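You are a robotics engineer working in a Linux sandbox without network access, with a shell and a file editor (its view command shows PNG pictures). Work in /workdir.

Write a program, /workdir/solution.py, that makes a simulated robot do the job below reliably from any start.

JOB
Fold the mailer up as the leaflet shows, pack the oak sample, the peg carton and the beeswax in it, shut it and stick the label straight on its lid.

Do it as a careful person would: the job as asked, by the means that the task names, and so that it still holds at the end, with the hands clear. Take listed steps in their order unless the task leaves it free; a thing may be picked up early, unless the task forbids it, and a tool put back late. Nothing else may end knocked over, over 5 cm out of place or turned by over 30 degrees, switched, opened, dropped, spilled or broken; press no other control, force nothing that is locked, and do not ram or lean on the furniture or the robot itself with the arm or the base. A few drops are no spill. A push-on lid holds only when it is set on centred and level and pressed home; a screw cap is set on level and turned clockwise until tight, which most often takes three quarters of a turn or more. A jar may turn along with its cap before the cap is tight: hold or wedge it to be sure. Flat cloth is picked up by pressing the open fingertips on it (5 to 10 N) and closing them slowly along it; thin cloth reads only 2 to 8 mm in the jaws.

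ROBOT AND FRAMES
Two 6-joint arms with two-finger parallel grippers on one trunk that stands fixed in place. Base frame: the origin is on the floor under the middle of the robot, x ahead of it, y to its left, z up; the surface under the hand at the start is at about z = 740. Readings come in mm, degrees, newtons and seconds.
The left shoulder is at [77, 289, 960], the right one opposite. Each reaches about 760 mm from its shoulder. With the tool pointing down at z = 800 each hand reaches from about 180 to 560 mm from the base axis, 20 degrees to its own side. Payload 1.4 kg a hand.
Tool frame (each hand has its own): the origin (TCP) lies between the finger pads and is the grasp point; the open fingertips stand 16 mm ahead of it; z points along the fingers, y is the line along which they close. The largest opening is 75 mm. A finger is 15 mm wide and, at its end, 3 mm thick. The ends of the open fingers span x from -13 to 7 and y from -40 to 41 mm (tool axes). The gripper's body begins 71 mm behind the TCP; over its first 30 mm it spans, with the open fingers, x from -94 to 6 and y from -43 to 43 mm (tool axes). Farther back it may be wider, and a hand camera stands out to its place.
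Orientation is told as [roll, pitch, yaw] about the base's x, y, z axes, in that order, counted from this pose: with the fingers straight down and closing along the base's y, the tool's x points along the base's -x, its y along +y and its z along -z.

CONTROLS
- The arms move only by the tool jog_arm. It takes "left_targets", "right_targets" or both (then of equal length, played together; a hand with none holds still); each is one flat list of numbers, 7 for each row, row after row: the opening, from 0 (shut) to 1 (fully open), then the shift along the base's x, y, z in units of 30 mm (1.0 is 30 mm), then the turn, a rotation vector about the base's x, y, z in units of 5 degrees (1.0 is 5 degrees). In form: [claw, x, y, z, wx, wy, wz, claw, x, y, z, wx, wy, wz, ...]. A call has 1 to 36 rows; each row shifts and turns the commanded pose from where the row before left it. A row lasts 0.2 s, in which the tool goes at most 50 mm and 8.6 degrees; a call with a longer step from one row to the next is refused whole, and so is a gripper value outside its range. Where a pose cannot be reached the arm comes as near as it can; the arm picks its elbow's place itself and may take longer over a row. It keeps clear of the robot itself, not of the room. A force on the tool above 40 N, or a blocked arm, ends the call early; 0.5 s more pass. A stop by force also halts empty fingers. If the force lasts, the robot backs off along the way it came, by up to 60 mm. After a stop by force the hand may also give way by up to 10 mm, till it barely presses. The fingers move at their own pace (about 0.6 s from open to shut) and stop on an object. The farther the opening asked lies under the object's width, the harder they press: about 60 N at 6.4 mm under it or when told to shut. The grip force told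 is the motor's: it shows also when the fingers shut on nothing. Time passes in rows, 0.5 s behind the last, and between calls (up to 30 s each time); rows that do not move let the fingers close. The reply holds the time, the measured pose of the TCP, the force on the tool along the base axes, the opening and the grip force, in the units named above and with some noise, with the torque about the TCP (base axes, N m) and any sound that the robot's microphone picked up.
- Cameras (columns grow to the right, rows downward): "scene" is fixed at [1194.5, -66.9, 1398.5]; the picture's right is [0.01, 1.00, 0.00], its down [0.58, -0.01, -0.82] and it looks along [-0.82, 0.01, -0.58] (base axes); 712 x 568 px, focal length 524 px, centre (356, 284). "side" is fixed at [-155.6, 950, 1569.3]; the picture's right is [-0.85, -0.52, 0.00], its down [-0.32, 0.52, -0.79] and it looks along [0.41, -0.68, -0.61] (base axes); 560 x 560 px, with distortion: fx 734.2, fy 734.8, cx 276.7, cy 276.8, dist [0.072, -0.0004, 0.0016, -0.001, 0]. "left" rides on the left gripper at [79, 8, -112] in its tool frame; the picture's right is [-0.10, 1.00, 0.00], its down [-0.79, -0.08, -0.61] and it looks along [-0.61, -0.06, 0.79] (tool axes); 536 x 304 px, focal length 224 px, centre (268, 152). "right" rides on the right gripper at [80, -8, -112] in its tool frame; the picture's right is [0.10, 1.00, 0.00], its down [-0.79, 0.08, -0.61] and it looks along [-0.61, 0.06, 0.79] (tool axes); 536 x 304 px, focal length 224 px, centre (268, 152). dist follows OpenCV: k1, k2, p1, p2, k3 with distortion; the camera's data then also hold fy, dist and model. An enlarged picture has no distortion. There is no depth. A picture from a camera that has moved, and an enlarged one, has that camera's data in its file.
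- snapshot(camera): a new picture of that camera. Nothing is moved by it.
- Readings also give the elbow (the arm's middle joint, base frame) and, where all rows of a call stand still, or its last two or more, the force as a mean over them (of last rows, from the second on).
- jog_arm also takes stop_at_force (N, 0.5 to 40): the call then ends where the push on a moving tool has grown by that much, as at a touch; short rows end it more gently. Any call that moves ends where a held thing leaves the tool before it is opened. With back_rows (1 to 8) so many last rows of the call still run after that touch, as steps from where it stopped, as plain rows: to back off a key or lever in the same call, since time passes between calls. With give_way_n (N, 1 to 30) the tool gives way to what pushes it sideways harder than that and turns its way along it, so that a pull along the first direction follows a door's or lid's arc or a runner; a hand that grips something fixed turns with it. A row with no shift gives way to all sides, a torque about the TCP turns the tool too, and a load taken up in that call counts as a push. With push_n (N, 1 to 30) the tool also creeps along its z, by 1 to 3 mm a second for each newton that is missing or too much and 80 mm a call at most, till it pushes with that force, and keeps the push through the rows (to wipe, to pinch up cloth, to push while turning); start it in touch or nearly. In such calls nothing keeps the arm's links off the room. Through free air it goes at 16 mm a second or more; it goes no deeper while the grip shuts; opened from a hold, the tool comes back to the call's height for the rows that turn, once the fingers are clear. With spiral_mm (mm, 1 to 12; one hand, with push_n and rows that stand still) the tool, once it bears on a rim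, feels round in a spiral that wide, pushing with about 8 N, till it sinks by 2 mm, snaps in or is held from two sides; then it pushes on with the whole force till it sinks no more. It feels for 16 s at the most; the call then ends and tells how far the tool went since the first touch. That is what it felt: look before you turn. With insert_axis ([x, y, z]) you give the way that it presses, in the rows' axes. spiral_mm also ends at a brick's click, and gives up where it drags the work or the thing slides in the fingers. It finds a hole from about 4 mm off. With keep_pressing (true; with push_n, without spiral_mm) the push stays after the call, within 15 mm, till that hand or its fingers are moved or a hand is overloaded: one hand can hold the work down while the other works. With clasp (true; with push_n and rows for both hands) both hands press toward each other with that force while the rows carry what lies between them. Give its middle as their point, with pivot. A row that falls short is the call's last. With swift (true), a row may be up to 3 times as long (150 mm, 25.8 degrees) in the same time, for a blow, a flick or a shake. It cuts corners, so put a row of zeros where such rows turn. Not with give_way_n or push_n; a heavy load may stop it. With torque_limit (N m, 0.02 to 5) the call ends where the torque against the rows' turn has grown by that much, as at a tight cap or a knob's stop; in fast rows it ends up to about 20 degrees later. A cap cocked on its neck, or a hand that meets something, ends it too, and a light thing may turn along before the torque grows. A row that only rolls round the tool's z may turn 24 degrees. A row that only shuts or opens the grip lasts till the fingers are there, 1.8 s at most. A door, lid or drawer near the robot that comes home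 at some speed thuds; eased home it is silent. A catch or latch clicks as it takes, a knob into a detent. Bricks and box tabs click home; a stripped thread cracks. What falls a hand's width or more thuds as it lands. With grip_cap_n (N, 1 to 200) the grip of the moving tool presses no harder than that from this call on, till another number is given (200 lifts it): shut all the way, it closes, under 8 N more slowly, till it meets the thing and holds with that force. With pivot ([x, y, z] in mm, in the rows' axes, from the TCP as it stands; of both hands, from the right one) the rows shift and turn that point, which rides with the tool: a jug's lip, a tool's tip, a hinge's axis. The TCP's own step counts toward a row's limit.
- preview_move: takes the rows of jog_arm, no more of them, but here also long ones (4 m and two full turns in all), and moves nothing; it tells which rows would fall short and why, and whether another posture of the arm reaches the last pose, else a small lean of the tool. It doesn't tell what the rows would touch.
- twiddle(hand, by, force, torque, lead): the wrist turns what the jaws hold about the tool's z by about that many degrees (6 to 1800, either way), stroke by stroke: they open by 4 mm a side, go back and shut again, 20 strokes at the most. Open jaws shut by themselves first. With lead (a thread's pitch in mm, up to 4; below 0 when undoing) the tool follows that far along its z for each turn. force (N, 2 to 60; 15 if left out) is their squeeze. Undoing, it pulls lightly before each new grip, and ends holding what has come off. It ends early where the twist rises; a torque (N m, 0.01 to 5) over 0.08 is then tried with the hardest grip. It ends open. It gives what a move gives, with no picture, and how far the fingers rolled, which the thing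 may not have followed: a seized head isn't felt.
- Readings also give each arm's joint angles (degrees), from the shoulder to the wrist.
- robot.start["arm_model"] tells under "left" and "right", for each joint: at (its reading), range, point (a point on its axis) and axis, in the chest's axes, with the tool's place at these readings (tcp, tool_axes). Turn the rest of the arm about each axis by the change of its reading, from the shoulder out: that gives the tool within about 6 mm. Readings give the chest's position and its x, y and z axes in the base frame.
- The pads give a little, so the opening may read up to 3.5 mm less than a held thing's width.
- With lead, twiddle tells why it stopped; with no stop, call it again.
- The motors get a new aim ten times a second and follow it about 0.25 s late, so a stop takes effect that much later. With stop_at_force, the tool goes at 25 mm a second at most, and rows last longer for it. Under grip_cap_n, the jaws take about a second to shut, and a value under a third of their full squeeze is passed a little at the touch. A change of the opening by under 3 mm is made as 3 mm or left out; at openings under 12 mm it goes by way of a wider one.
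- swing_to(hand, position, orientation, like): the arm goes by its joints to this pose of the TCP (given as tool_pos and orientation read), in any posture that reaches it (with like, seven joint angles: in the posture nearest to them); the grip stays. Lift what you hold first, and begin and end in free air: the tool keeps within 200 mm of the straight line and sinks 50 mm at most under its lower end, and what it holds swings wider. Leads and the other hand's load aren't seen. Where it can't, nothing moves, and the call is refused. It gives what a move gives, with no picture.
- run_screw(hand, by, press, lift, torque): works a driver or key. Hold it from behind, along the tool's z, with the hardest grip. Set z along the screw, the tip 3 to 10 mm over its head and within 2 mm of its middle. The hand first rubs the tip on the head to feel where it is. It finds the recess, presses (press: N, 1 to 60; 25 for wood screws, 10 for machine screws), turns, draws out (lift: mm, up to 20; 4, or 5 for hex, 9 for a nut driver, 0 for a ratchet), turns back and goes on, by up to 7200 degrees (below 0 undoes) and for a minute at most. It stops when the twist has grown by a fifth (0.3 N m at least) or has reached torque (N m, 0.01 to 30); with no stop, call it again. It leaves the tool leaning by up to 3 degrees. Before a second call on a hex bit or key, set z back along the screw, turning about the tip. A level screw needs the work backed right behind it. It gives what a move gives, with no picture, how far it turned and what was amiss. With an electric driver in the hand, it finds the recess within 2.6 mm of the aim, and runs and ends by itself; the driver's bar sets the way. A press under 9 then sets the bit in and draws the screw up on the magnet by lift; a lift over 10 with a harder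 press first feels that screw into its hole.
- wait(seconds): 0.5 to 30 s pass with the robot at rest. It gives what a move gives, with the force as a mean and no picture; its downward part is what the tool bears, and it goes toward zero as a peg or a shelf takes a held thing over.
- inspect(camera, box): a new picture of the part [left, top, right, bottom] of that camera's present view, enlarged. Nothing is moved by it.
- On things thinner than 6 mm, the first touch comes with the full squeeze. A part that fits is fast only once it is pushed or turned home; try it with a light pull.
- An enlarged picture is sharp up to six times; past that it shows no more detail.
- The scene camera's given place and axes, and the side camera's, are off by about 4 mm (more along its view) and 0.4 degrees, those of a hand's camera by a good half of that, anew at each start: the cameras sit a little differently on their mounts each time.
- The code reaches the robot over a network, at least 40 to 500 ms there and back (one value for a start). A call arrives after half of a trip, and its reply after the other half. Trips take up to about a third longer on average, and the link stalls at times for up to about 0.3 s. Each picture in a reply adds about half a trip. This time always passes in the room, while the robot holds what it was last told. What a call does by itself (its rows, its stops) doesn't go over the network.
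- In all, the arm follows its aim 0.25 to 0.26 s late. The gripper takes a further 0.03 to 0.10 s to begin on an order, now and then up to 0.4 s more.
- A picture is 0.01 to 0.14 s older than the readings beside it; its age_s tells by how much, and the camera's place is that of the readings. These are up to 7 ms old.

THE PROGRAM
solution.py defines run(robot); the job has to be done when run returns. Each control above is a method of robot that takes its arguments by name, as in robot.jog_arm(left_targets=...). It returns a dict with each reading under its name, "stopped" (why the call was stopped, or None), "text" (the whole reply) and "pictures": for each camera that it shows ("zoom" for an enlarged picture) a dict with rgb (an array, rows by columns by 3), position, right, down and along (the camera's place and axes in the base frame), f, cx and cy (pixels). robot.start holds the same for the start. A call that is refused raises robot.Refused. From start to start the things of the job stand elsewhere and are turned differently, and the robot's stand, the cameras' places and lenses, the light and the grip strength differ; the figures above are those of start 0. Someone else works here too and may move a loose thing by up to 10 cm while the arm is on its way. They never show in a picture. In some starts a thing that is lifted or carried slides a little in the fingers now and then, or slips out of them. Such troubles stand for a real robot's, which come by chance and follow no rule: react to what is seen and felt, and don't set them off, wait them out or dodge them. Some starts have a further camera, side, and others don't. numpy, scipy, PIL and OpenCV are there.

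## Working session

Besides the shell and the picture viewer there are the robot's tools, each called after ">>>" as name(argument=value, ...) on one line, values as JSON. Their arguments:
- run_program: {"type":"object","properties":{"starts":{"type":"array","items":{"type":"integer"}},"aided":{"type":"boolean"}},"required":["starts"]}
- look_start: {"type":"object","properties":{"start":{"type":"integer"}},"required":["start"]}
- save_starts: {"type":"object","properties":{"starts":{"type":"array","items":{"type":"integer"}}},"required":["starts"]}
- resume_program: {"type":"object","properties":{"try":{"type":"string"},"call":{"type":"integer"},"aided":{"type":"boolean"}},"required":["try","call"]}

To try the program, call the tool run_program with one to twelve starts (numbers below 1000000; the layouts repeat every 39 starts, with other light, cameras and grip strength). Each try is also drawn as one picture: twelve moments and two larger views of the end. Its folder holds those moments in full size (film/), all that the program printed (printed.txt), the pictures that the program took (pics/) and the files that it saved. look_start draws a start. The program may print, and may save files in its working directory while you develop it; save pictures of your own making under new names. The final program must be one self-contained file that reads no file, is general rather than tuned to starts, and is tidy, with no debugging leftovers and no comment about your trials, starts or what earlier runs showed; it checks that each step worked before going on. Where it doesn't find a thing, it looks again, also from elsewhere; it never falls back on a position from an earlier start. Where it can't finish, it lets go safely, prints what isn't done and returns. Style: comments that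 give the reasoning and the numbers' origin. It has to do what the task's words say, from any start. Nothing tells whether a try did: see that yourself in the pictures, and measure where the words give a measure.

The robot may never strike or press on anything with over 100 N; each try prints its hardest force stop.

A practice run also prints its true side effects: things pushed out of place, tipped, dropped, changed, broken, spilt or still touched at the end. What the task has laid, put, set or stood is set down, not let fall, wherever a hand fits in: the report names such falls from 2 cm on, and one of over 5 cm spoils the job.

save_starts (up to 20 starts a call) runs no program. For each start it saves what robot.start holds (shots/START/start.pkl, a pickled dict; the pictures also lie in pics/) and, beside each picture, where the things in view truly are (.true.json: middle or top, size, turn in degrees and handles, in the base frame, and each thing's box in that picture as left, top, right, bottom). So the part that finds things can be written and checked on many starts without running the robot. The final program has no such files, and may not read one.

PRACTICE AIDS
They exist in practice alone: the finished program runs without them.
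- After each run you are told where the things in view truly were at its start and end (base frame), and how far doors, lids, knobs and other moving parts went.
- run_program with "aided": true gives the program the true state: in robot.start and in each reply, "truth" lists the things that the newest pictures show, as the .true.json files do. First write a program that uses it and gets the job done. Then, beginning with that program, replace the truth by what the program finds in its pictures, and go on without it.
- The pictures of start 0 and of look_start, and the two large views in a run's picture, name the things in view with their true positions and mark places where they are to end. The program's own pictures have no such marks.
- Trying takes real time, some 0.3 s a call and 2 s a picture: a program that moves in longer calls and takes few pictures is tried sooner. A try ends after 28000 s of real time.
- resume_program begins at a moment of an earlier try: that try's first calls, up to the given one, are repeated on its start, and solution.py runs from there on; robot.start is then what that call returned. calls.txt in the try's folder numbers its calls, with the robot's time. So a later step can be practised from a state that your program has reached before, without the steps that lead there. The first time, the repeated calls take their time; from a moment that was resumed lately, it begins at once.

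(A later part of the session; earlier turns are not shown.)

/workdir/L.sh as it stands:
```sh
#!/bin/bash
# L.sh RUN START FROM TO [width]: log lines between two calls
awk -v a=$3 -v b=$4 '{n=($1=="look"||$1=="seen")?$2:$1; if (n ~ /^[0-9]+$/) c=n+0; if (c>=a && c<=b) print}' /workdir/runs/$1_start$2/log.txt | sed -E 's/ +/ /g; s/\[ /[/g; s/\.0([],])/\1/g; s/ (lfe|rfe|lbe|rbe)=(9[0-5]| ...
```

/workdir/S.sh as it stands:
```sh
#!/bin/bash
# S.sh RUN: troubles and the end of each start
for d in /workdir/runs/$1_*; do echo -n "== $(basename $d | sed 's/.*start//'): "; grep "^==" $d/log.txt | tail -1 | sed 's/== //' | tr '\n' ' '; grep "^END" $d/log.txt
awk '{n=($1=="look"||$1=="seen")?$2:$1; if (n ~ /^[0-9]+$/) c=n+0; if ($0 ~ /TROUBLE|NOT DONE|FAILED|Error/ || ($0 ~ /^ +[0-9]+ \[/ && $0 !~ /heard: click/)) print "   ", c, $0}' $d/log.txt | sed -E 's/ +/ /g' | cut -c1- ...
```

```bash
cd /workdir && cat bak/src_ctx6/i_push.py; grep -n "def plan" -A14 bak/src_ctx6/g_room.py; grep -n "def drag" -A28 bak/src_ctx6/j_fold.py; grep -n "def settle" -A22 bak/src_ctx6/n_job.py
```

```text
# ---------------------------------------------------------------- pushing the blank to where it can be worked on
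# Places on the table are complex numbers here (x + iy); a lie is the blank's place and its turn, of length 1.

# Where the blank's friction acts and its radius of gyration, from the area of its panels.
FRICTION_MIDDLE, FRICTION_RADIUS = 50j, 165.0
# Edges that a fingertip can push on, with their inward normals; the last three rise with the lid.
PUSH_SITES = [(236, -1), (207 + 54j, -1j), (207 - 54j, 1j), (45 - 127.5j, 1j), (144 - 86j, -1),
              (144 + 86j, -1), (141 + 197j, -1), (131 + 117.5j, -0.47 - 0.88j)]
RUN_UP = 19.0


def pushed(site, force, travel):
    """The blank's shift and turn, in its own frame, while a fingertip that sticks at `site` travels so far."""
    rate = (np.conj(site - FRICTION_MIDDLE) * force).imag / FRICTION_RADIUS ** 2 + 1e-9
    turn = np.exp(1j * rate * travel / np.abs(force + 1j * rate * (site - FRICTION_MIDDLE)))
    return (force - 1j * rate * FRICTION_MIDDLE) * (turn - 1) / (1j * rate), turn


def apart(place, turn, goals):
    """How far each lie is from the nearest of the goals."""
    middles = [p + r * FRICTION_MIDDLE for p, r in ((place, turn), goals)]
    return np.hypot(np.abs(middles[0][..., None] - middles[1]),
                    FRICTION_RADIUS * np.angle(turn[..., None] / goals[1])).min(-1)


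class Pusher(Carrier):
    def lie(self):
        x, y, yaw = self.world.x[self.world.at["mailer"]]
        return np.array([x + 1j * y]), np.array([heading(yaw)])

    def footprint(self):
        """Points on the blank's outline, seen from above, that are low enough to meet the feeder."""
        frames = np.array(list(panel_frames(np.eye(4), self.world.angles()).values()))[EDGE_PANEL]
        points = (np.einsum("nij,nj->ni", frames[:, :3, :3], EDGE_POINT) + frames[:, :3, 3])[EDGE_CUT]
        return flat(points[points[:, 2] < 85][::7])

    def reach(self, hand, z):
        """By how many mm an upright hand's place on the table is within its reach and clear of the crossbar."""
        distance = np.abs(z - flat(self.arms[hand].chain.points[0]))
        return np.min([505 - distance, distance - 215, z.real - 232, SIDE[hand] * z.imag + 90], 0)

    def next_push(self, goals, within):
        """The first push of the shortest series that a beam search finds toward one of the goals."""
        sites = PUSH_SITES[:5] if self.angle("back") > 5 else PUSH_SITES
        sites = sites + [(-np.conj(site), -np.conj(normal)) for site, normal in sites]
        pushes = np.array([(site, normal, normal * heading(slant), travel) for site, normal in sites
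                           for slant in (-18, 0, 18) for travel in (10, 18, 28, 40, 54, 70, 88, 108)])
        site, normal, force, travel = pushes.T
        for_blank, for_hand = self.room.plan(8, 12), self.room.plan(32, 65)
        outline = self.footprint()
        place, turn = self.lie()
        # What is too near already may stay so, but get no nearer.
        least = min(for_blank(place + turn * outline).min() - 1, 0)
        first, best = None, (np.inf, None)
        for depth in range(7):
            p, r = place[:, None], turn[:, None]
            lies = [(p + r * step, r * spun) for step, spun in (pushed(site, force, travel.real * k) for k in (0.5, 1))]
            tips = np.array([p + r * (site - RUN_UP * normal)] + [p2 + r2 * (site - 7 * normal) for p2, r2 in lies])
            fine = (np.max([self.reach(hand, tips).min(0) for hand in HANDS], 0) > 0) & (for_hand(tips).min(0) > 0)
            parent, action = np.nonzero(fine & (lies[1][0].real > 255))
            fine = np.min([for_blank(p2[parent, action, None] + r2[parent, action, None] * outline).min(1)
                           for p2, r2 in lies], 0) >= least
            parent, action = parent[fine], action[fine]
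            if len(parent) == 0:
                break
            place, turn = (part[parent, action] for part in lies[1])
            left = apart(place, turn, goals)
            # Of series that end alike, the one whose first push gains most is the least hurt by a surprise.
            first = np.c_[action, left] if first is None else first[parent]
            cost = np.maximum(left, 0.7 * within) + 0.12 * first[:, 1]
            order = np.argsort(cost)
            if cost[order[0]] + 0.7 * within * depth < best[0]:
                best = cost[order[0]] + 0.7 * within * depth, int(first[order[0], 0])
            if left[order[0]] < 0.7 * within:
                break
            cells = np.round(np.c_[place.real, place.imag, np.angle(turn) * FRICTION_RADIUS][order] / 14)
            kept = order[np.sort(np.unique(cells, axis=0, return_index=True)[1])[:120]]
            place, turn, first = place[kept], turn[kept], first[kept]
        if best[1] is None:
            raise Hindered("no edge of the blank can be pushed")
        return pushes[best[1]]

    def push_blank(self, site, normal, force, travel):
        (place,), (turn,) = self.lie()
        step, spun = pushed(site, force, np.linspace(0, travel.real, 5))
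        tips = place + turn * np.r_[site - RUN_UP * normal, step + spun * (site - 7 * normal)]
        hand = max(HANDS, key=lambda hand: self.reach(hand, tips).min())
        # The camera points outward, as far as the wrist turns; the 4 degrees of lean keep the tip from riding up.
        arm_bearing = SIDE[hand] * bearing(tips.mean() - flat(self.arms[hand].chain.points[0]))
        camera, lean = SIDE[hand] * max(90, arm_bearing + 80), 4 * turn * normal
        ways = np.gradient(tips) / np.abs(np.gradient(tips))
        path = [touch((tip.real, tip.imag, TABLE), -Z, camera, (lean.real, lean.imag), 0,
                      (2.5 * way.real, 2.5 * way.imag, -2)) for tip, way in zip(tips, ways)]
        start = path[0].but(force=NOTHING)
        self.stand_by(OTHER[hand])
        self.go(**{hand: [start.moved(shift(z=95)), start.moved(shift(z=5))]}, within=2.5)
        self.push(50, 1, **{hand: [start.but(force=-3 * Z)]})
        self.push(60, 1, **{hand: path[1:]})
        back = path[-1].but(force=NOTHING).moved(shift(-6 * ways[-1].real, -6 * ways[-1].imag, 3))
        self.go(**{hand: [back, back.moved(shift(z=110))]})
        place, turn = place + turn * step[-1], turn * spun[-1]
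        self.world.reset(self.world.at["mailer"], (place.real, place.imag, bearing(turn)), (3, 3, 1))
        self.say(f'push {hand} {site} {force:.1f} {travel.real} -> {place:.0f} {bearing(turn):.0f}')
        self.survey((), 12 + travel.real / 3, (hand, "scene"))

    def bring(self, goals, within=14):
        """Pushes the blank till it lies near one of the goals (x, y, yaw)."""
        goals = flat(goals), heading(np.array(goals)[:, 2])
        for _ in range(24):
            if apart(*self.lie(), goals)[0] < within:
                return
            self.push_blank(*self.next_push(goals, within))
        raise Hindered("the blank could not be pushed to a place where it can be folded")
132:    def plan(self, low, tall):
133-        """Distances from the goods less `low`, or from the taller things less `tall`, whichever is smaller."""
134-        def near(boxes, z):
135-            return Plan(np.min([outside(solid(TABLE_GRID, TABLE + z), *box) for box in boxes], 0) < 1).distance
136-
137-        plan = Plan(self.blank)
138-        plan.distance = np.minimum(near(self.boxes(self.goods), 8) - low,
139-                                   np.minimum(near(self.feeder(), 73), self.off_rest.distance) - tall)
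140-        return plan
141-
142-    def feeder(self):
143-        """The feeder's block and the end of the label that stands out, as measured from the label's middle."""
144-        return [(self.label.frame(), (-60, -27, -125), (60, 91, 0)), (self.label.frame(), (-38, -50, -4), (38, 0, 0))]
145-
146-    def boxes(self, goods):
255:    def drag(self, lie):
256-        """Takes the mailer to a lie by a rolled side wall, or else by an upright ear."""
257-        change, choices = shift(*lie[:2], TABLE) @ spin(Z, lie[2]) @ inverse(self.world.floor()), []
258-        for hand in HANDS:
259-            if self.angle(f"{hand} inner") > 80:
260-                handles = [(aim((89.7, -19, 45), -90, (0, -8)), 12)]
261-            else:
262-                handles = [(self.pinching(wall, self.angle(wall), -5 - self.angle(wall) * 0.3), CARD)
263-                           for wall in TOWARD if self.angle(f"{hand} {wall} ear") > 80]
264-            for handle, thickness in handles:
265-                tool = self.placed(hand, [handle])[0].tool
266-                margins = self.hand_margins(hand, np.array([tool, change @ tool]), self.room.feeder(), 34)
267-                choices.append((min(margins.min(), 1) + thickness / 50 - abs(tool[1, 3] - 100 * SIDE[hand]) / 1e4, hand, handle, thickness))
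268-        _, hand, handle, thickness = max(choices, key=lambda choice: choice[0])
269-        self.stand_by(OTHER[hand])
270-        self.pinch(hand, handle, 200 if thickness == CARD else 25, thickness)
271-        self.push(60, 2, **{hand: [self.arms[hand].aim.moved(change)]}); self.show("dragged", hand)
272-        self.world.reset(self.world.at["mailer"], lie, (3, 3, 1.5))
273-        self.unpinch(hand)
274-        self.park(*HANDS)
275-        self.survey((), 20)
276-
277-    def ear_steps(self):
278-        return [Step(f"fold the {hand} {ear}", partial(self.fold_ear, hand, ear), f"{hand} {ear}", 80, {f"{hand} {ear}": (0, 100)})
279-                for hand in ("right", "left") for ear in ("back ear", "front ear")]
280-
281-    def box_steps(self):
282-        return [*(Step(f"crease the {hand} flap", partial(self.crease_flap, hand), f"{hand} outer", 14, {f"{hand} outer": (0, 40)})
283-                  for hand in ("right", "left")),
59:    def settle(self, part):
60-        """Brings the mailer to where this part of the job can be done, unless it lies well enough."""
61-        goal = self.lies[part]
62-        for _ in range(16):
63-            now = self.world.x[self.world.at["mailer"]]
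64-            off = apart(*self.lie(), (flat(goal[None]), heading(goal[2:])))[0]
65-            if off < 9 or off < 35 and self.cost([part], now) < self.cost([part], goal) + 0.35:
66-                return self.park(*HANDS)
67-            if max(self.world.angles().values()) > 80:
68-                self.drag(goal)
69-            else:
70-                self.push_blank(*self.next_push((flat(goal[None]), heading(goal[2:])), 12))
71-        raise Hindered("the mailer could not be brought within reach")
72-
73-    def packed(self, good):
74-        return np.all(np.abs(apply(inverse(self.world.floor()), solid(good.place, TABLE))[:2]) < (65, 38))
75-
76-    def pack(self, good):
77-        """The fingers only fit in the middle of the box, so the goods are stacked there."""
78-        self.park(*HANDS)
79-        self.survey()
80-        below = sum(other.size[2] for other in self.room.goods if self.packed(other))
81-        self.carry(good, [self.world.floor() @ shift(0, 0, CARD + below) @ spin(Z, 180)], [0], 97, -210 * self.world.floor()[:3, 0])
```

```bash
cd /workdir && ./S.sh 059 170 9; for s in 36 14; do echo "--- $s"; ./L.sh 059 $s 0 200 230 | grep -v "seen" | head -24; done
```

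```text
== 0: fold the left back ear done at call 287 t=369 END 402 535.1 cpu 29 wall 844 MB 220
 252 TROUBLE fold the left back ear the left back ear did not come up
 353 353 ["right hand out of reach, approached as far as the arm can: row 7 (row 7: the arm would meet the robot's body; short by 9.0 mm and 0.0 degrees)"]
 353 TROUBLE fold the left front ear a pose was out of reach
 401 401 ["left hand out of reach, approached as far as the arm can: row 16 (row 16: the arm would meet the robot's body; short by 10.0 mm and 2.0 degrees)"]
 401 TROUBLE fold the left front ear a pose was out of reach
 402 402 ["left hand out of reach, approached as far as the arm can: row 1 (row 1: the arm would meet the robot's body; short by 8.0 mm and 1.0 degrees)"]
 402 FAILED fold the left front ear a pose was out of reach
== 12: fold the left front ear done at call 265 t=351 END 311 429.0 cpu 23 wall 680 MB 219
 310 310 ["left hand out of reach, approached as far as the arm can: row 6 (row 6: the arm would meet the robot's body; short by 13.0 mm and 2.0 degrees)"]
 310 TROUBLE crease the right flap a pose was out of reach
 311 311 ["left hand out of reach, approached as far as the arm can: row 1 (row 1: the arm would meet the robot's body; short by 10.0 mm and 2.0 degrees)"]
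 311 FAILED crease the right flap a pose was out of reach
== 14: make room done at call 41 t=64 END 102 166.9 cpu 32 wall 218 MB 220
 51 TROUBLE fold the right back ear the mailer does not look as it should
 65 TROUBLE fold the right back ear the mailer does not look as it should
 79 TROUBLE fold the right back ear the mailer does not look as it should
 93 TROUBLE fold the right back ear the mailer does not look as it should
 102 FAILED fold the right back ear could not fold the right back ear
== 20: make room done at call 42 t=69 END 104 179.8 cpu 30 wall 238 MB 219
 53 TROUBLE fold the right back ear the mailer does not look as it should
 67 TROUBLE fold the right back ear the mailer does not look as it should
 81 TROUBLE fold the right back ear the mailer does not look as it should
 95 TROUBLE fold the right back ear the mailer does not look as it should
 104 FAILED fold the right back ear could not fold the right back ear
== 23: make room done at call 47 t=65 END 161 263.2 cpu 37 wall 364 MB 220
 56 TROUBLE fold the right back ear the mailer does not look as it should
 70 TROUBLE fold the right back ear the mailer does not look as it should
 137 TROUBLE fold the right back ear the mailer does not look as it should
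 152 TROUBLE fold the right back ear the mailer does not look as it should
 161 FAILED fold the right back ear could not fold the right back ear
== 25: shut the lid done at call 602 t=1076 END 680 1240.3 cpu 35 wall 1817 MB 219
 680 FAILED stick the label the label is not on the lid
== 32: crease the front wall done at call 292 t=421 END 546 817.8 cpu 36 wall 1253 MB 221
 392 TROUBLE raise the walls and roll the right side the right tabs did not click home
 474 TROUBLE raise the walls and roll the right side the mailer could not be brought within reach
 503 TROUBLE raise the walls and roll the right side the card is not in the jaws
 541 TROUBLE raise the walls and roll the right side the card is not in the jaws
 546 FAILED raise the walls and roll the right side could not raise the walls and roll the right side
== 36: make room done at call 28 t=32 END 89 121.6 cpu 31 wall 205 MB 220
 38 TROUBLE fold the right back ear the mailer does not look as it should
 52 TROUBLE fold the right back ear the mailer does not look as it should
 66 TROUBLE fold the right back ear the mailer does not look as it should
 80 TROUBLE fold the right back ear the mailer does not look as it should
 89 FAILED fold the right back ear could not fold the right back ear
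== 5: fold the left back ear done at call 228 t=333 END 506 774.1 cpu 51 wall 1141 MB 220
 289 TROUBLE fold the left front ear the mailer could not be brought within reach
 352 TROUBLE fold the left front ear the mailer could not be brought within reach
 418 TROUBLE fold the left front ear the mailer could not be brought within reach
 501 TROUBLE fold the left front ear the mailer could not be brought within reach
 506 FAILED fold the left front ear could not fold the left front ear
== 7: stick the label done at call 637 t=985 END 637 984.8 cpu 29 wall 1581 MB 219
 499 NOT DONE fold the right wing
--- 36
blank 0.83937573
lies {'ears': array([386.4, 3. , -84.7]), 'box': array([386.4, 3. , -84.7]), 'lid': array([390.1, 4.9, -90.1])} 0.0005648000077604197
== look round done at call 27 t=31
== make room done at call 28 t=32
31 t=40 presses: l [2 3 4] err[2 3 -1] w74.9 g0 F[1 -3 7] M=357,104,741,-159,0 
34 t=47 slid 15 [386.4 3. -84.7]: l [0 106 4] err[-19 3 -3] w74.9 g0 F[-1 2 7] M=369,46,741,-147,0 
 look 38 53/605 [400.6 29.1 -83.5] | M=369,46,742,-147,0 
 look 38 33/570 [358.4 -1.1 -122. ] | M=369,46,742,-147,0 
TROUBLE fold the right back ear the mailer does not look as it should
 look 43 26/691 [396.3 18.6 -78.7] | M=369,46,742,-147,0 
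 look 43 72/698 [399.7 29. -83.8] | M=369,46,742,-147,0 
 look 43 46/696 [392.9 25.8 -85.2] | M=369,46,742,-147,0 
 look 43 21/651 [334.3 0.3 -123.8] | M=369,46,742,-147,0 
 look 47 52/1448 [371. 10.7 -79.3] | M=369,46,742,-147,0 
 look 47 134/1444 [361. 28.2 -77.7] rbe=2 | M=369,46,742,-147,0 
 look 47 134/1447 [361. 28.2 -77.7] | M=369,46,742,-147,0 
 look 47 68/1372 [329.4 -5.5 -123.1] rbe=43 | M=369,46,742,-147,0 
 look 52 9/162 [385.1 2.6 -84.5] rbe=2 | M=369,46,741,-147,0 
 look 52 17/154 [401.3 -17.1 -69.1] rbe=2 | M=369,46,741,-147,0 
 look 52 7/162 [439.2 -2.2 -74.1] | M=369,46,741,-147,0 
 look 52 12/168 [475.7 8.4 -87.3] | M=369,46,741,-147,0 
TROUBLE fold the right back ear the mailer does not look as it should
 look 57 28/670 [393.2 17.8 -78.5] | M=366,45,742,-147,0 
 look 57 69/685 [397.4 28.1 -83.4] rbe=2 | M=366,45,742,-147,0 
--- 14
blank 0.8247017
lies {'ears': array([393.1, 53. , -97. ]), 'box': array([393.1, 53. , -97. ]), 'lid': array([390.1, 4.9, -90.1])} 0.0032671051342270186
== look round done at call 27 t=40
34 t=52 gripped: l [-14 -195 5] err[2 1 -1] w53.5 g11 F[-1 0 1] M=433,96,741,-151,0 
37 t=58 set: l [-57 -260 5] err[4 -3 -1] w53.5 g12 F[0 0 6] M=433,96,741,-151,0 
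== make room done at call 41 t=64
44 t=72 presses: l [4 0 4] err[4 0 -1] w74.9 g0 F[2 -3 10] M=433,96,741,-151,0 
47 t=78 slid 15 [393.1 53. -97. ]: l [55 29 3] err[7 24 -3] w74.9 g0 F[-4 13 6] M=415,74,741,-143,0 
 look 51 16/510 [369.8 102.6 -128.3] | M=415,74,741,-143,0 
 look 51 11/555 [331.7 97.8 -121.1] | M=415,74,741,-143,0 
TROUBLE fold the right back ear the mailer does not look as it should
 look 56 30/686 [403.2 54.5 -92.7] | M=415,74,741,-143,0 
 look 56 24/670 [366.1 26.4 -110.1] | M=415,74,741,-143,0 
 look 56 28/594 [361. 26.3 -125.9] rbe=43 | M=415,74,741,-143,0 
 look 56 42/666 [447.9 -2.7 -54. ] rbe=2 | M=415,74,741,-143,0 
 look 60 51/1522 [403.8 54.9 -93.6] | M=415,74,741,-143,0 
 look 60 56/1478 [368.3 24.1 -110.4] rbe=7 | M=415,74,741,-143,0 
 look 60 97/1457 [358.7 22.2 -127.7] rbe=101 | M=415,74,741,-143,0 
 look 60 74/1466 [352.2 24.7 -125.3] rbe=101 | M=415,74,741,-143,0 
 look 65 0/169 [393.1 53. -97. ] | M=415,74,741,-143,0 
 look 65 16/134 [409.2 58.2 -81.5] | M=415,74,741,-143,0 
 look 65 9/162 [455.2 58.1 -88.2] | M=415,74,741,-143,0 
 look 65 18/173 [491.7 61.9 -98.9] | M=415,74,741,-143,0 
TROUBLE fold the right back ear the mailer does not look as it should
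```

```bash
cd /workdir && ./L.sh 059 0 0 60 200 | grep -v seen | head; ./L.sh 059 0 225 402 200 | head -90; sed -n 350,356p runs/059_start0/calls.txt | cut -c1-300; ls runs/059_start0
```

```text
blank 0.8598867
lies {'ears': array([357.5, -146.5, -89.7]), 'box': array([345.6, -118.6, -88.8]), 'lid': array([390.1, 4.9, -90.1])} 1.1900684465713733
== look round done at call 27 t=34
35 t=45 gripped: l [-308 -30 7] err[1 3 1] w51.5 g24 F[1 0 0] M=351,-181,741,-100,0 
39 t=52 set: l [-536 -111 7] err[1 -2 1] w51.7 g13 F[1 -1 7] M=351,-181,741,-100,0 
== make room done at call 43 t=57
46 t=66 presses: r [0 1 4] err[0 1 0] w74.9 g0 F[2 -2 9] M=351,-181,741,-100,0 
49 t=72 slid 15 [357.5 -146.5 -89.7]: r [-34 2 4] err[-7 12 -1] w75.0 g0 F[0 3 6] M=357,-154,741,-98,0 
 look 53 487/568 [360.8 -151.2 -97.9] | M=357,-154,742,-98,0 
55 t=79 presses: r [0 5 3] err[0 5 -1] w74.9 g0 F[1 -1 9] M=357,-154,741,-98,0 
230 t=296 edge: l [-141 87 4] err[2 -1 4] w32.2 g2 F[-6 -4 -1] M=358,-148,741,-89,0 lbe=2
232 t=298 top: l [-139 86 17] err[1 -2 -4] w32.2 g1 F[2 6 0] M=358,-148,741,-89,0 lbe=15
 look 235 156/166 [361.2 -145.3 -89.4] lbe=2 | M=358,-148,741,-89,0 lbe=2
239 t=306 edge: l [-142 88 3] err[2 0 3] w32.3 g2 F[-1 4 0] M=358,-148,741,-89,0
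241 t=308 top: l [-138 87 18] err[1 -1 -3] w32.2 g2 F[-5 -6 -1] M=358,-148,741,-89,0 lbe=18
 look 244 158/168 [361.4 -144.8 -89.5] lbe=2 | M=358,-148,741,-89,0 lbe=2
250 t=318 edge: l [-142 90 3] err[2 2 3] w32.5 g1 F[-6 -5 0] M=358,-148,741,-89,0 lbe=2
252 t=320 top: l [-138 89 17] err[2 1 -3] w32.3 g1 F[2 7 -2] M=358,-148,741,-89,0 lbe=17
TROUBLE fold the left back ear the left back ear did not come up
 look 258 640/771 [364.5 -149.4 -87.6] lbe=2 | M=362,-152,742,-88,0 lbe=3
 look 264 133/142 [364.7 -149.2 -87.7] lbe=2 | M=362,-152,741,-88,0 lbe=3
268 t=342 edge: l [-142 86 3] err[2 -2 3] w32.2 g2 F[-6 -5 -1] M=362,-152,741,-88,0 lbe=4
270 t=344 top: l [-137 86 21] err[3 -2 1] w32.2 g1 F[3 6 -2] M=362,-152,741,-88,0 lbe=22
 look 273 158/167 [364.8 -149.2 -87.8] lbe=5 | M=362,-152,741,-88,0 lbe=5
278 t=352 edge: l [-141 90 2] err[2 2 2] w32.3 g2 F[-9 -7 3] M=362,-152,741,-88,0 lbe=5
280 t=357 top: l [-50 85 10] err[-4 -3 2] w32.0 g0 F[-6 -6 6] M=362,-152,741,-88,0 lbe=172
 look 283 204/235 [365.3 -149.2 -87.7] | M=362,-152,741,-88,0
== fold the left back ear done at call 287 t=369
291 t=378 presses: r [1 -3 5] err[1 -3 0] w74.9 g0 F[-1 1 12] M=362,-152,741,-88,0
292 t=382 slid 15 [357.5 -146.5 -89.7]: r [-2 -6 5] err[1 2 0] w75.0 g0 F[0 -6 11] M=362,-150,741,-88,0
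 look 296 506/617 [366.1 -147. -87.6] | M=363,-150,741,-88,0
298 t=388 presses: r [2 -4 4] err[2 -4 -1] w74.9 g0 F[1 -2 12] M=363,-150,741,-88,0
301 t=394 slid 15 [357.5 -146.5 -89.7]: r [0 -4 6] err[1 12 0] w75.0 g0 F[-1 2 4] M=361,-148,741,-87,0
 look 305 518/603 [364.8 -145.8 -86.7] | M=361,-148,742,-87,0
307 t=401 presses: r [3 -6 5] err[3 -6 0] w74.9 g0 F[2 -3 11] M=361,-148,741,-87,0
310 t=407 slid 15 [357.5 -146.5 -89.7]: r [0 -4 5] err[-2 8 0] w75.0 g0 F[2 2 4] M=363,-147,741,-88,0
 look 314 512/614 [366. -144.6 -87.6] | M=363,-147,741,-88,0
317 t=415 presses: r [4 -4 5] err[4 -4 0] w74.9 g0 F[1 -3 9] M=363,-147,741,-88,0
318 t=419 slid 15 [357.5 -146.5 -89.7]: r [3 -7 5] err[1 2 -1] w75.0 g0 F[3 -8 8] M=363,-148,741,-88,0
 look 322 517/618 [365.9 -145. -88.2] | M=363,-148,742,-88,0
324 t=426 presses: r [3 -3 5] err[3 -3 -1] w74.9 g0 F[1 -3 10] M=363,-148,741,-88,0
327 t=432 slid 15 [357.5 -146.5 -89.7]: r [3 -2 5] err[5 16 0] w75.0 g0 F[-1 3 5] M=364,-147,741,-87,0
 look 331 520/603 [367.2 -144.1 -86.8] | M=364,-147,741,-87,0
333 t=438 presses: r [2 -4 5] err[2 -4 0] w74.9 g0 F[0 -3 10] M=364,-147,741,-87,0
336 t=444 slid 15 [357.5 -146.5 -89.7]: r [3 -6 5] err[2 9 -1] w75.0 g0 F[2 2 5] M=364,-147,741,-88,0
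 look 340 517/615 [366.7 -144.7 -87.6] | M=364,-147,742,-88,0
343 t=452 presses: r [2 -4 4] err[2 -4 -1] w74.9 g0 F[2 -2 12] M=364,-147,741,-88,0
346 t=459 slid 15 [357.5 -146.5 -89.7]: r [2 -6 5] err[1 9 -1] w75.0 g0 F[1 2 6] M=363,-147,741,-89,0
 look 350 515/620 [366.3 -144.4 -89. ] | M=363,-147,741,-89,0
352 t=465 presses: r [2 -5 5] err[2 -5 -1] w74.9 g0 F[2 -4 12] M=363,-147,741,-89,0
 353 ["right hand out of reach, approached as far as the arm can: row 7 (row 7: the arm would meet the robot's body; short by 9.0 mm and 0.0 degrees)"]
TROUBLE fold the left front ear a pose was out of reach
 look 359 111/748 [345.9 -146.7 -91.5] | M=313,-148,742,-92,0
 look 359 592/727 [315.2 -146. -91.7] | M=313,-148,742,-92,0
 look 363 1183/1574 [315.8 -146. -91.6] | M=313,-148,742,-92,0
369 t=490 presses: r [-1 10 4] err[-1 10 -1] w74.9 g0 F[1 -2 10] M=313,-148,741,-92,0
372 t=496 slid 15 [357.5 -146.5 -89.7]: r [-6 68 4] err[-14 41 -3] w74.9 g0 F[-4 1 7] M=350,-147,741,-90,0
 look 376 465/561 [353.5 -144.3 -89.9] | M=350,-147,742,-90,0
 look 382 143/166 [353.3 -144.4 -89.9] | M=350,-147,741,-90,0
388 t=518 edge: l [-142 -88 2] err[2 0 2] w32.3 g2 F[-6 -2 0] M=350,-147,741,-90,0
390 t=520 top: l [-139 -89 20] err[1 -1 -1] w32.2 g1 F[1 3 -2] M=350,-147,741,-90,0 lfe=19
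 look 393 137/157 [353.3 -144.7 -90. ] lfe=5 | M=350,-147,741,-90,0 lfe=3
399 t=529 edge: l [-142 -86 2] err[1 2 2] w32.5 g2 F[-7 -2 2] M=350,-147,741,-90,0 lfe=3
 401 ["left hand out of reach, approached as far as the arm can: row 16 (row 16: the arm would meet the robot's body; short by 10.0 mm and 2.0 degrees)"]
TROUBLE fold the left front ear a pose was out of reach
 402 ["left hand out of reach, approached as far as the arm can: row 1 (row 1: the arm would meet the robot's body; short by 8.0 mm and 1.0 degrees)"]
FAILED fold the left front ear a pose was out of reach
END 402 535.1 cpu 29 wall 844 MB 220
350 461.3 s snapshot
351 464.1 s jog_arm
352 465.4 s jog_arm
353 467.4 s jog_arm
354 468.9 s jog_arm
355 470.4 s jog_arm
356 473.4 s jog_arm
calls.txt
film
film.png
fits.pkl
log.pkl
log.txt
pics
printed.txt
solution.py
```

```bash
cd /workdir && ./L.sh 059 12 0 60 200 | grep -v seen | head -8; ./L.sh 059 12 260 312 200; cat fake.py; cat caps.py | head -60; cat body.py | head -40
```

```text
blank 0.8604526
lies {'ears': array([374.4, -117.7, -89.3]), 'box': array([341.9, -101.6, -93.9]), 'lid': array([390. , 4.7, -90.1])} 0.7541379583312795
== look round done at call 27 t=31
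40 t=48 gripped: l [-210 138 6] err[-2 3 0] w49.2 g13 F[1 0 0] M=261,-35,741,-93,0 
46 t=56 set: l [-397 172 6] err[1 -5 0] w49.2 g12 F[0 -3 6] M=261,-35,741,-93,0 
== make room done at call 50 t=61
53 t=70 presses: r [1 1 4] err[1 1 -1] w74.8 g0 F[2 -3 12] M=261,-35,741,-93,0 
54 t=75 slid 15 [374.4 -117.7 -89.3]: r [75 120 4] err[2 0 0] w74.8 g0 F[4 -5 8] M=330,-85,741,-91,0 
 look 261 215/259 [374.5 -111.6 -90.8] | M=376,-110,741,-91,0
== fold the left front ear done at call 265 t=351
268 t=359 presses: r [2 -2 5] err[2 -2 0] w74.4 g0 F[0 2 12] M=376,-110,741,-91,0
271 t=365 slid 15 [341.9 -101.6 -93.9]: r [-16 -35 6] err[-19 -8 1] w74.6 g0 F[-4 1 3] M=368,-123,742,-91,0
 look 275 322/554 [366.3 -124.8 -90.8] | M=368,-123,742,-91,0
277 t=371 presses: r [3 -4 5] err[3 -4 0] w74.4 g0 F[2 -1 10] M=368,-123,741,-91,0
278 t=375 slid 15 [341.9 -101.6 -93.9]: r [-25 -25 5] err[-3 0 0] w74.6 g0 F[5 -3 7] M=357,-113,741,-92,0
 look 282 334/582 [355.1 -115. -92.4] | M=357,-113,741,-92,0
284 t=385 presses: r [0 4 3] err[0 4 -1] w74.6 g0 F[1 1 10] M=357,-113,741,-92,0
287 t=391 slid 15 [341.9 -101.6 -93.9]: r [-16 -10 4] err[-5 11 -2] w74.8 g1 F[0 7 4] M=346,-107,741,-93,0
 look 291 313/517 [344.7 -110.2 -92.9] | M=346,-107,741,-93,0
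293 t=398 presses: r [1 5 3] err[1 5 -2] w74.4 g0 F[0 0 10] M=346,-107,741,-93,0
296 t=404 slid 15 [341.9 -101.6 -93.9]: r [-11 1 4] err[-7 12 -2] w74.8 g1 F[-1 6 6] M=343,-101,741,-93,0
 look 300 328/522 [341.6 -104.9 -93.4] | M=343,-101,741,-93,0
305 t=419 pinched: l [88 -100 43] err[-1 0 0] w2.0 g50 F[-6 -5 1] M=342,-109,742,-93,0 rfe=104
306 t=421 lifted: l [71 -94 80] err[2 2 0] w2.0 g51 F[3 2 -2] M=345,-101,767,-92,7 rfe=111
309 t=426 edge: r [223 -3 30] err[-8 -3 1] w31.8 g1 F[3 3 -1] M=342,-94,766,-92,6 rfe=110 row=-2
 310 ["left hand out of reach, approached as far as the arm can: row 6 (row 6: the arm would meet the robot's body; short by 13.0 mm and 2.0 degrees)"]
TROUBLE crease the right flap a pose was out of reach
 311 ["left hand out of reach, approached as far as the arm can: row 1 (row 1: the arm would meet the robot's body; short by 10.0 mm and 2.0 degrees)"]
FAILED crease the right flap a pose was out of reach
END 311 429.0 cpu 23 wall 680 MB 219
"""Dry run: a kinematic stand-in for the robot, to catch errors and joint limits."""
import sys,os
from tools import start,truth
import plan
g={}; exec(compile(open('/workdir/solution.py').read(),'solution.py','exec'),g); globals().update(g)
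class Fake:
    class Refused(Exception): pass
    def __init__(s,i):
        s.start=start(i); s.start['truth']=list(truth(i).values()); s.r=dict(s.start); s.ch={h:Chain(s.start,h) for h in HANDS}
        s.q={h:s.ch[h].at for h in HANDS}; s.t=0
        s.T={h:pose(Rotation.from_euler('xyz',s.r[h+'_orientation'],degrees=True).as_matrix()@np.diag([-1.,1,-1]),s.r[h+'_tool_pos']) for h in HANDS}
    def jog_arm(s,**k):
        txt='clock'; R={h:np.reshape(k[h+'_targets'],(-1,7)) for h in HANDS if h+'_targets' in k}; N=len(next(iter(R.values()))); assert N<=36 and all(len(r)==N for r in R.values())
        worst={}; states=[]
        def note(key,val,info): 
            if val<worst.get(key,(1e9,))[0]: worst[key]=(val,info)
        for i in range(N):
            for h,rows in R.items():
                r=rows[i]; assert 0<=r[0]<=1 and np.linalg.norm(r[1:4])*30<=50 and np.linalg.norm(r[4:])*5<=8.6
                s.T[h]=nudge(np.r_[r[1:4]*30,r[4:]*5],s.T[h][:3,3])@s.T[h]
                s.q[h]=s.ch[h].solve(s.T[h],s.q[h]); mg=np.abs(s.q[h][:,None]-s.ch[h].limits).min(1)+2.5
                if s.q[h][2]<14: mg[2]=min(mg[2],s.q[h][2]-9)
                note(h+' joint',mg.min(),f'j{mg.argmin()+1} {s.q[h].round()}'); s.r[h+'_width']=max(r[0]*75,0)
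            states.append(({h:Aim(inverse(Fake.d.world.floor())@s.T[h],s.r[h+'_width']) for h in HANDS},Fake.d.world.angles()))
        for h in R:
            s.r[h+'_tool_pos']=s.T[h][:3,3]; s.r[h+'_orientation']=Rotation.from_matrix(s.T[h][:3,:3]@np.diag([-1.,1,-1])).as_euler('xyz',degrees=True)
            s.r[h+'_joint angles']=np.insert(s.q[h],2,0)
        for key,(v,info) in worst.items():
            if v<{'joint':5,'gap':25,'bar':20,'table':5}[key.split()[-1]]: txt+=f'\nLIMIT {key} {v:.0f} {info}'
        m=plan.margins(states,B=Fake.d.world.floor(),free=22); m={k:v for k,v in m.items() if 'joint' not in k and (k[0] in [h[0] for h in R] or k=='gap') and not (('card' in k or 'table' in k) and (Fake.pushing or v[0]>.6))}
        if plan.report(m,.75)!='clear': txt+='\nLIMIT '+plan.report(m,.75)
        s.t+=N*.2+.8
        if os.environ.get('P'): txt+='\nAT '+' '.join(f'{h[0]}{s.T[h][:3,3].round()}{s.q[h].round()}' for h in HANDS)
        return dict(s.r,text=txt,clock=s.t,stopped=None,**({"heard":"click"} if k.get("grip_cap_n")==8 else {}))
    def wait(s,seconds): s.t+=seconds; return dict(s.r,text='clock',clock=s.t,stopped=None)
    def swing_to(s,hand,position,orientation,like=None):
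        s.T[hand]=pose(Rotation.from_euler('xyz',orientation,degrees=True).as_matrix()@np.diag([-1.,1,-1]),position); return s.wait(1)
    def snapshot(s,camera): return dict(pictures={camera:s.start['pictures'][camera]})
    def inspect(s,camera,box): return dict(pictures={'zoom':s.start['pictures'][camera]})
_i,_p,_q=Dev.__init__,Rig.push,Worker.press; Fake.pushing=False
def init(s,r): Fake.d=s; _i(s,r)
def push(s,*a,**k): Fake.pushing=True; r=_p(s,*a,**k); Fake.pushing=False; return r
def press(s,*a,**k): Fake.pushing=True; r=_q(s,*a,**k); Fake.pushing=False; return r
Dev.__init__,Rig.push,Worker.press=init,push,press
World.fit=lambda s,*a,**k:(100,100)
World.search=lambda s,*a,**k:None
def spot(s,th,views,near=None):
    if th.place is None: t=s.tr[th.name]; th.place,th.yaw=flat(t['centre']),t['yaw']
    return near!=20
Dev.spot=spot; Dev.require=lambda s,ok,why:ok or ('jaws' in why or 'inner wall' in why) or s.say('LIMIT require',why); Dev.dump=lambda s,f:None
def fb(s,v): m=s.tr['mailer']; s.world.reset(s.world.at['mailer'],[*m['centre'][:2],m['yaw']],1); return 1
Dev.find_blank=fb; g['turn_label_to_feeder']=lambda *a:None
import t34; RM=t34.rooms()
def rest(s): r=RM[NUMBER%39]; s.off_rest,s.off_table,s.wood=r.off_rest,r.off_table,r.wood
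Room.map_the_rest=rest
Arm.learn=lambda s:s.lead.fill(0)
find_mount=g['find_mount']=lambda v,h:(nominal_mount(h),1)
os.makedirs('/workdir/tmp/fake',exist_ok=True); os.chdir('/workdir/tmp/fake')
for i in sys.argv[1:]:
    open('log.txt','w').close(); t=time.time(); run(Fake(int(i))); L=open('log.txt').read().split('\n')
    print('start',i,'cpu',round(time.time()-t,1),([''] + [l for l in L if ' t=' in l])[-1][:30])
    for k,l in enumerate(L):
        if any(k in l for k in ('LIMIT','TROUBLE','NOT DONE','FAILED','END','Error','File','lies','plan')): print(l[:230].replace('LIMIT ',''),'<',next((m.split(':')[0] for m in L[k:] if ' t=' in m),''))
"""The robot's own clearance check, as fitted from previews (0 = refused, +-4 mm)."""
from capsfit import links
from dv import *
SETS=[np.load(f'/workdir/tmp/spheres{k}.npy') for k in(1,2)]
SETS=[np.vstack([s,s[s[:,0]==1]+(1,0,0,0,0)]) for s in SETS]
NAMES=['palm','finger','finger','w5','w4','fore']
def balls(Lk,s): T=Lk[s[:,0].astype(int)]; return np.einsum('kij,kj->ki',T[:,:3,:3],s[:,1:4])+T[:,:3,3]
def gap(La,Lb):
    out=[]
    for s in SETS:
        d=np.linalg.norm(balls(La,s)[:,None]-balls(Lb,s),axis=2)-s[:,4][:,None]-s[:,4]; i,j=np.unravel_index(d.argmin(),d.shape); out.append((d.min(),NAMES[int(s[i,0])],NAMES[int(s[j,0])]))
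    return (np.mean([o[0] for o in out]),)+min(out)[1:]
def bar(Lk,box=((-60,-430,800),(150,430,865))):
    s=np.vstack(SETS); p=balls(Lk,s); d=np.linalg.norm(np.maximum(np.maximum(box[0]-p,p-box[1]),0),axis=1)-s[:,4]; return d.min(),NAMES[int(s[d.argmin(),0])]
if __name__=='__main__':
    for f in sys.argv[1:]:
        D=pickle.load(open(f+'/log.pkl','rb')); ch={h:Chain(D['start'],h) for h in HANDS}; e=D['log'][-1]; r=e['r']
        print(gap(*[links(ch[h],ch[h].solve(e[h][0],ch[h].at)[0],r[h+'_width']) for h in HANDS]))
    out=pickle.load(open('tmp/samples.pkl','rb'))
    for box in (((-60,-430,800),(150,430,865)),((-60,-430,800),(140,430,865)),((-60,-430,780),(140,430,865)),((-60,-430,780),(140,430,875)),((-60,-430,780),(130,430,875))):
        print(box,np.percentile([bar(o[3],np.array(box))[0] for o in out if o[0]==2],[0,5,25,50,75,95,100]).round(),np.percentile([bar(o[3],np.array(box))[0] for o in out if o[0]==0],[0,1,5]).round())
"""Point-cloud model of an arm for offline clearance checks."""
from dv import *
from scipy.spatial import ConvexHull, cKDTree
def surf(V,step=7):
    V=np.array(V,float); H=ConvexHull(V); out=[]
    for a,b,c in V[H.simplices]:
        n=int(max(np.linalg.norm(b-a),np.linalg.norm(c-a),np.linalg.norm(b-c))/step)+1
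        out+=[a+(b-a)*i/n+(c-a)*j/n for i in range(n+1) for j in range(n+1-i)]
    out=np.array(out); _,k=np.unique(np.round(out/step*1.3),axis=0,return_index=True); return np.vstack([out[k],V[H.vertices]])
def box(x,y,z): return [(a,b,c) for a in x for b in y for c in z]
def cyl(a,b,r):
    a,b=np.array(a,float),np.array(b,float); d=unit(b-a); e=unit(np.cross(d,[.3,.5,.81])); f=np.cross(d,e)
    return [p+r*(cos(t)*e+sin(t)*f) for p in(a,b) for t in range(0,360,30)]
FINGER=np.vstack([surf(box((-8.5,7),(0,4),(16.3,))+box((-33,7),(0,),(-10,))+box((-15,7),(8,),(-10,)),3),
  surf(box((-33,7),(0,),(-10,))+box((-15,7),(8,),(-10,))+[(-56,0,-27),(-98,0,-45),(-98,0,-62),(7,0,-62),(7,28,-62),(-60,28,-62),(-98,10,-62)],5)])
PALM=np.vstack([surf(box((-94,6),(-43,43),(-62,-101))),surf(cyl((-44,0,-100),(-44,0,-135),33))])
def CAM(s): return np.vstack([surf(box((64,96),(8*s-16,8*s+16),(-98,-130))),surf(box((-15,70),(8*s-12,8*s+12),(-105,-130)))])
CAMS={'left':CAM(1),'right':CAM(-1)}
def hand_points(tool,width,hand):
    f=FINGER+width/2*Y
    return dict(finger=apply(tool,np.vstack([f,f*(1,-1,1)])),palm=apply(tool,PALM),cam=apply(tool,CAMS[hand]))
UC=surf(cyl((0,0,0),(0,0,1),1),.25)
def tube(a,b,r):
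    d=b-a; L=np.linalg.norm(d); e=unit(np.cross(d,[.3,.5,.81])); f=np.cross(d/L,e); t=np.linspace(0,1,int(L/12)+2)[:,None,None]; an=np.arange(0,360,20.)[None,:,None]
    side=(a+d*t+r*(cos(an)*e+sin(an)*f)).reshape(-1,3); caps=[(p+k*r*(cos(an)*e+sin(an)*f)).reshape(-1,3) for p in(a,b) for k in(.3,.65)]
    return np.vstack([side]+caps)
def arm_points(ch,q,width,hand):
    T,p,a=ch.forward(q); out=hand_points(T,width,hand); c5=apply(T,(-44,0,-164))
    out['wrist']=np.vstack([tube(c5-a[4]*32,c5+a[4]*98,31),tube(p[3]-a[3]*38,p[3]+a[3]*38,32),tube(p[3],c5,30)])
    out['fore']=tube(p[3],p[2]+(np.cross(a[2],p[3]-p[2]))*-0.1,32)
    return out
def gap(A,B):
    best=(1e9,None,None)
    for k,b in B.items():
        t=cKDTree(b)
        for j,a in A.items():
            dd=t.query(a,distance_upper_bound=120)[0].min()
            if dd<best[0]: best=(dd,j,k)
    return best
def bar(A):
```

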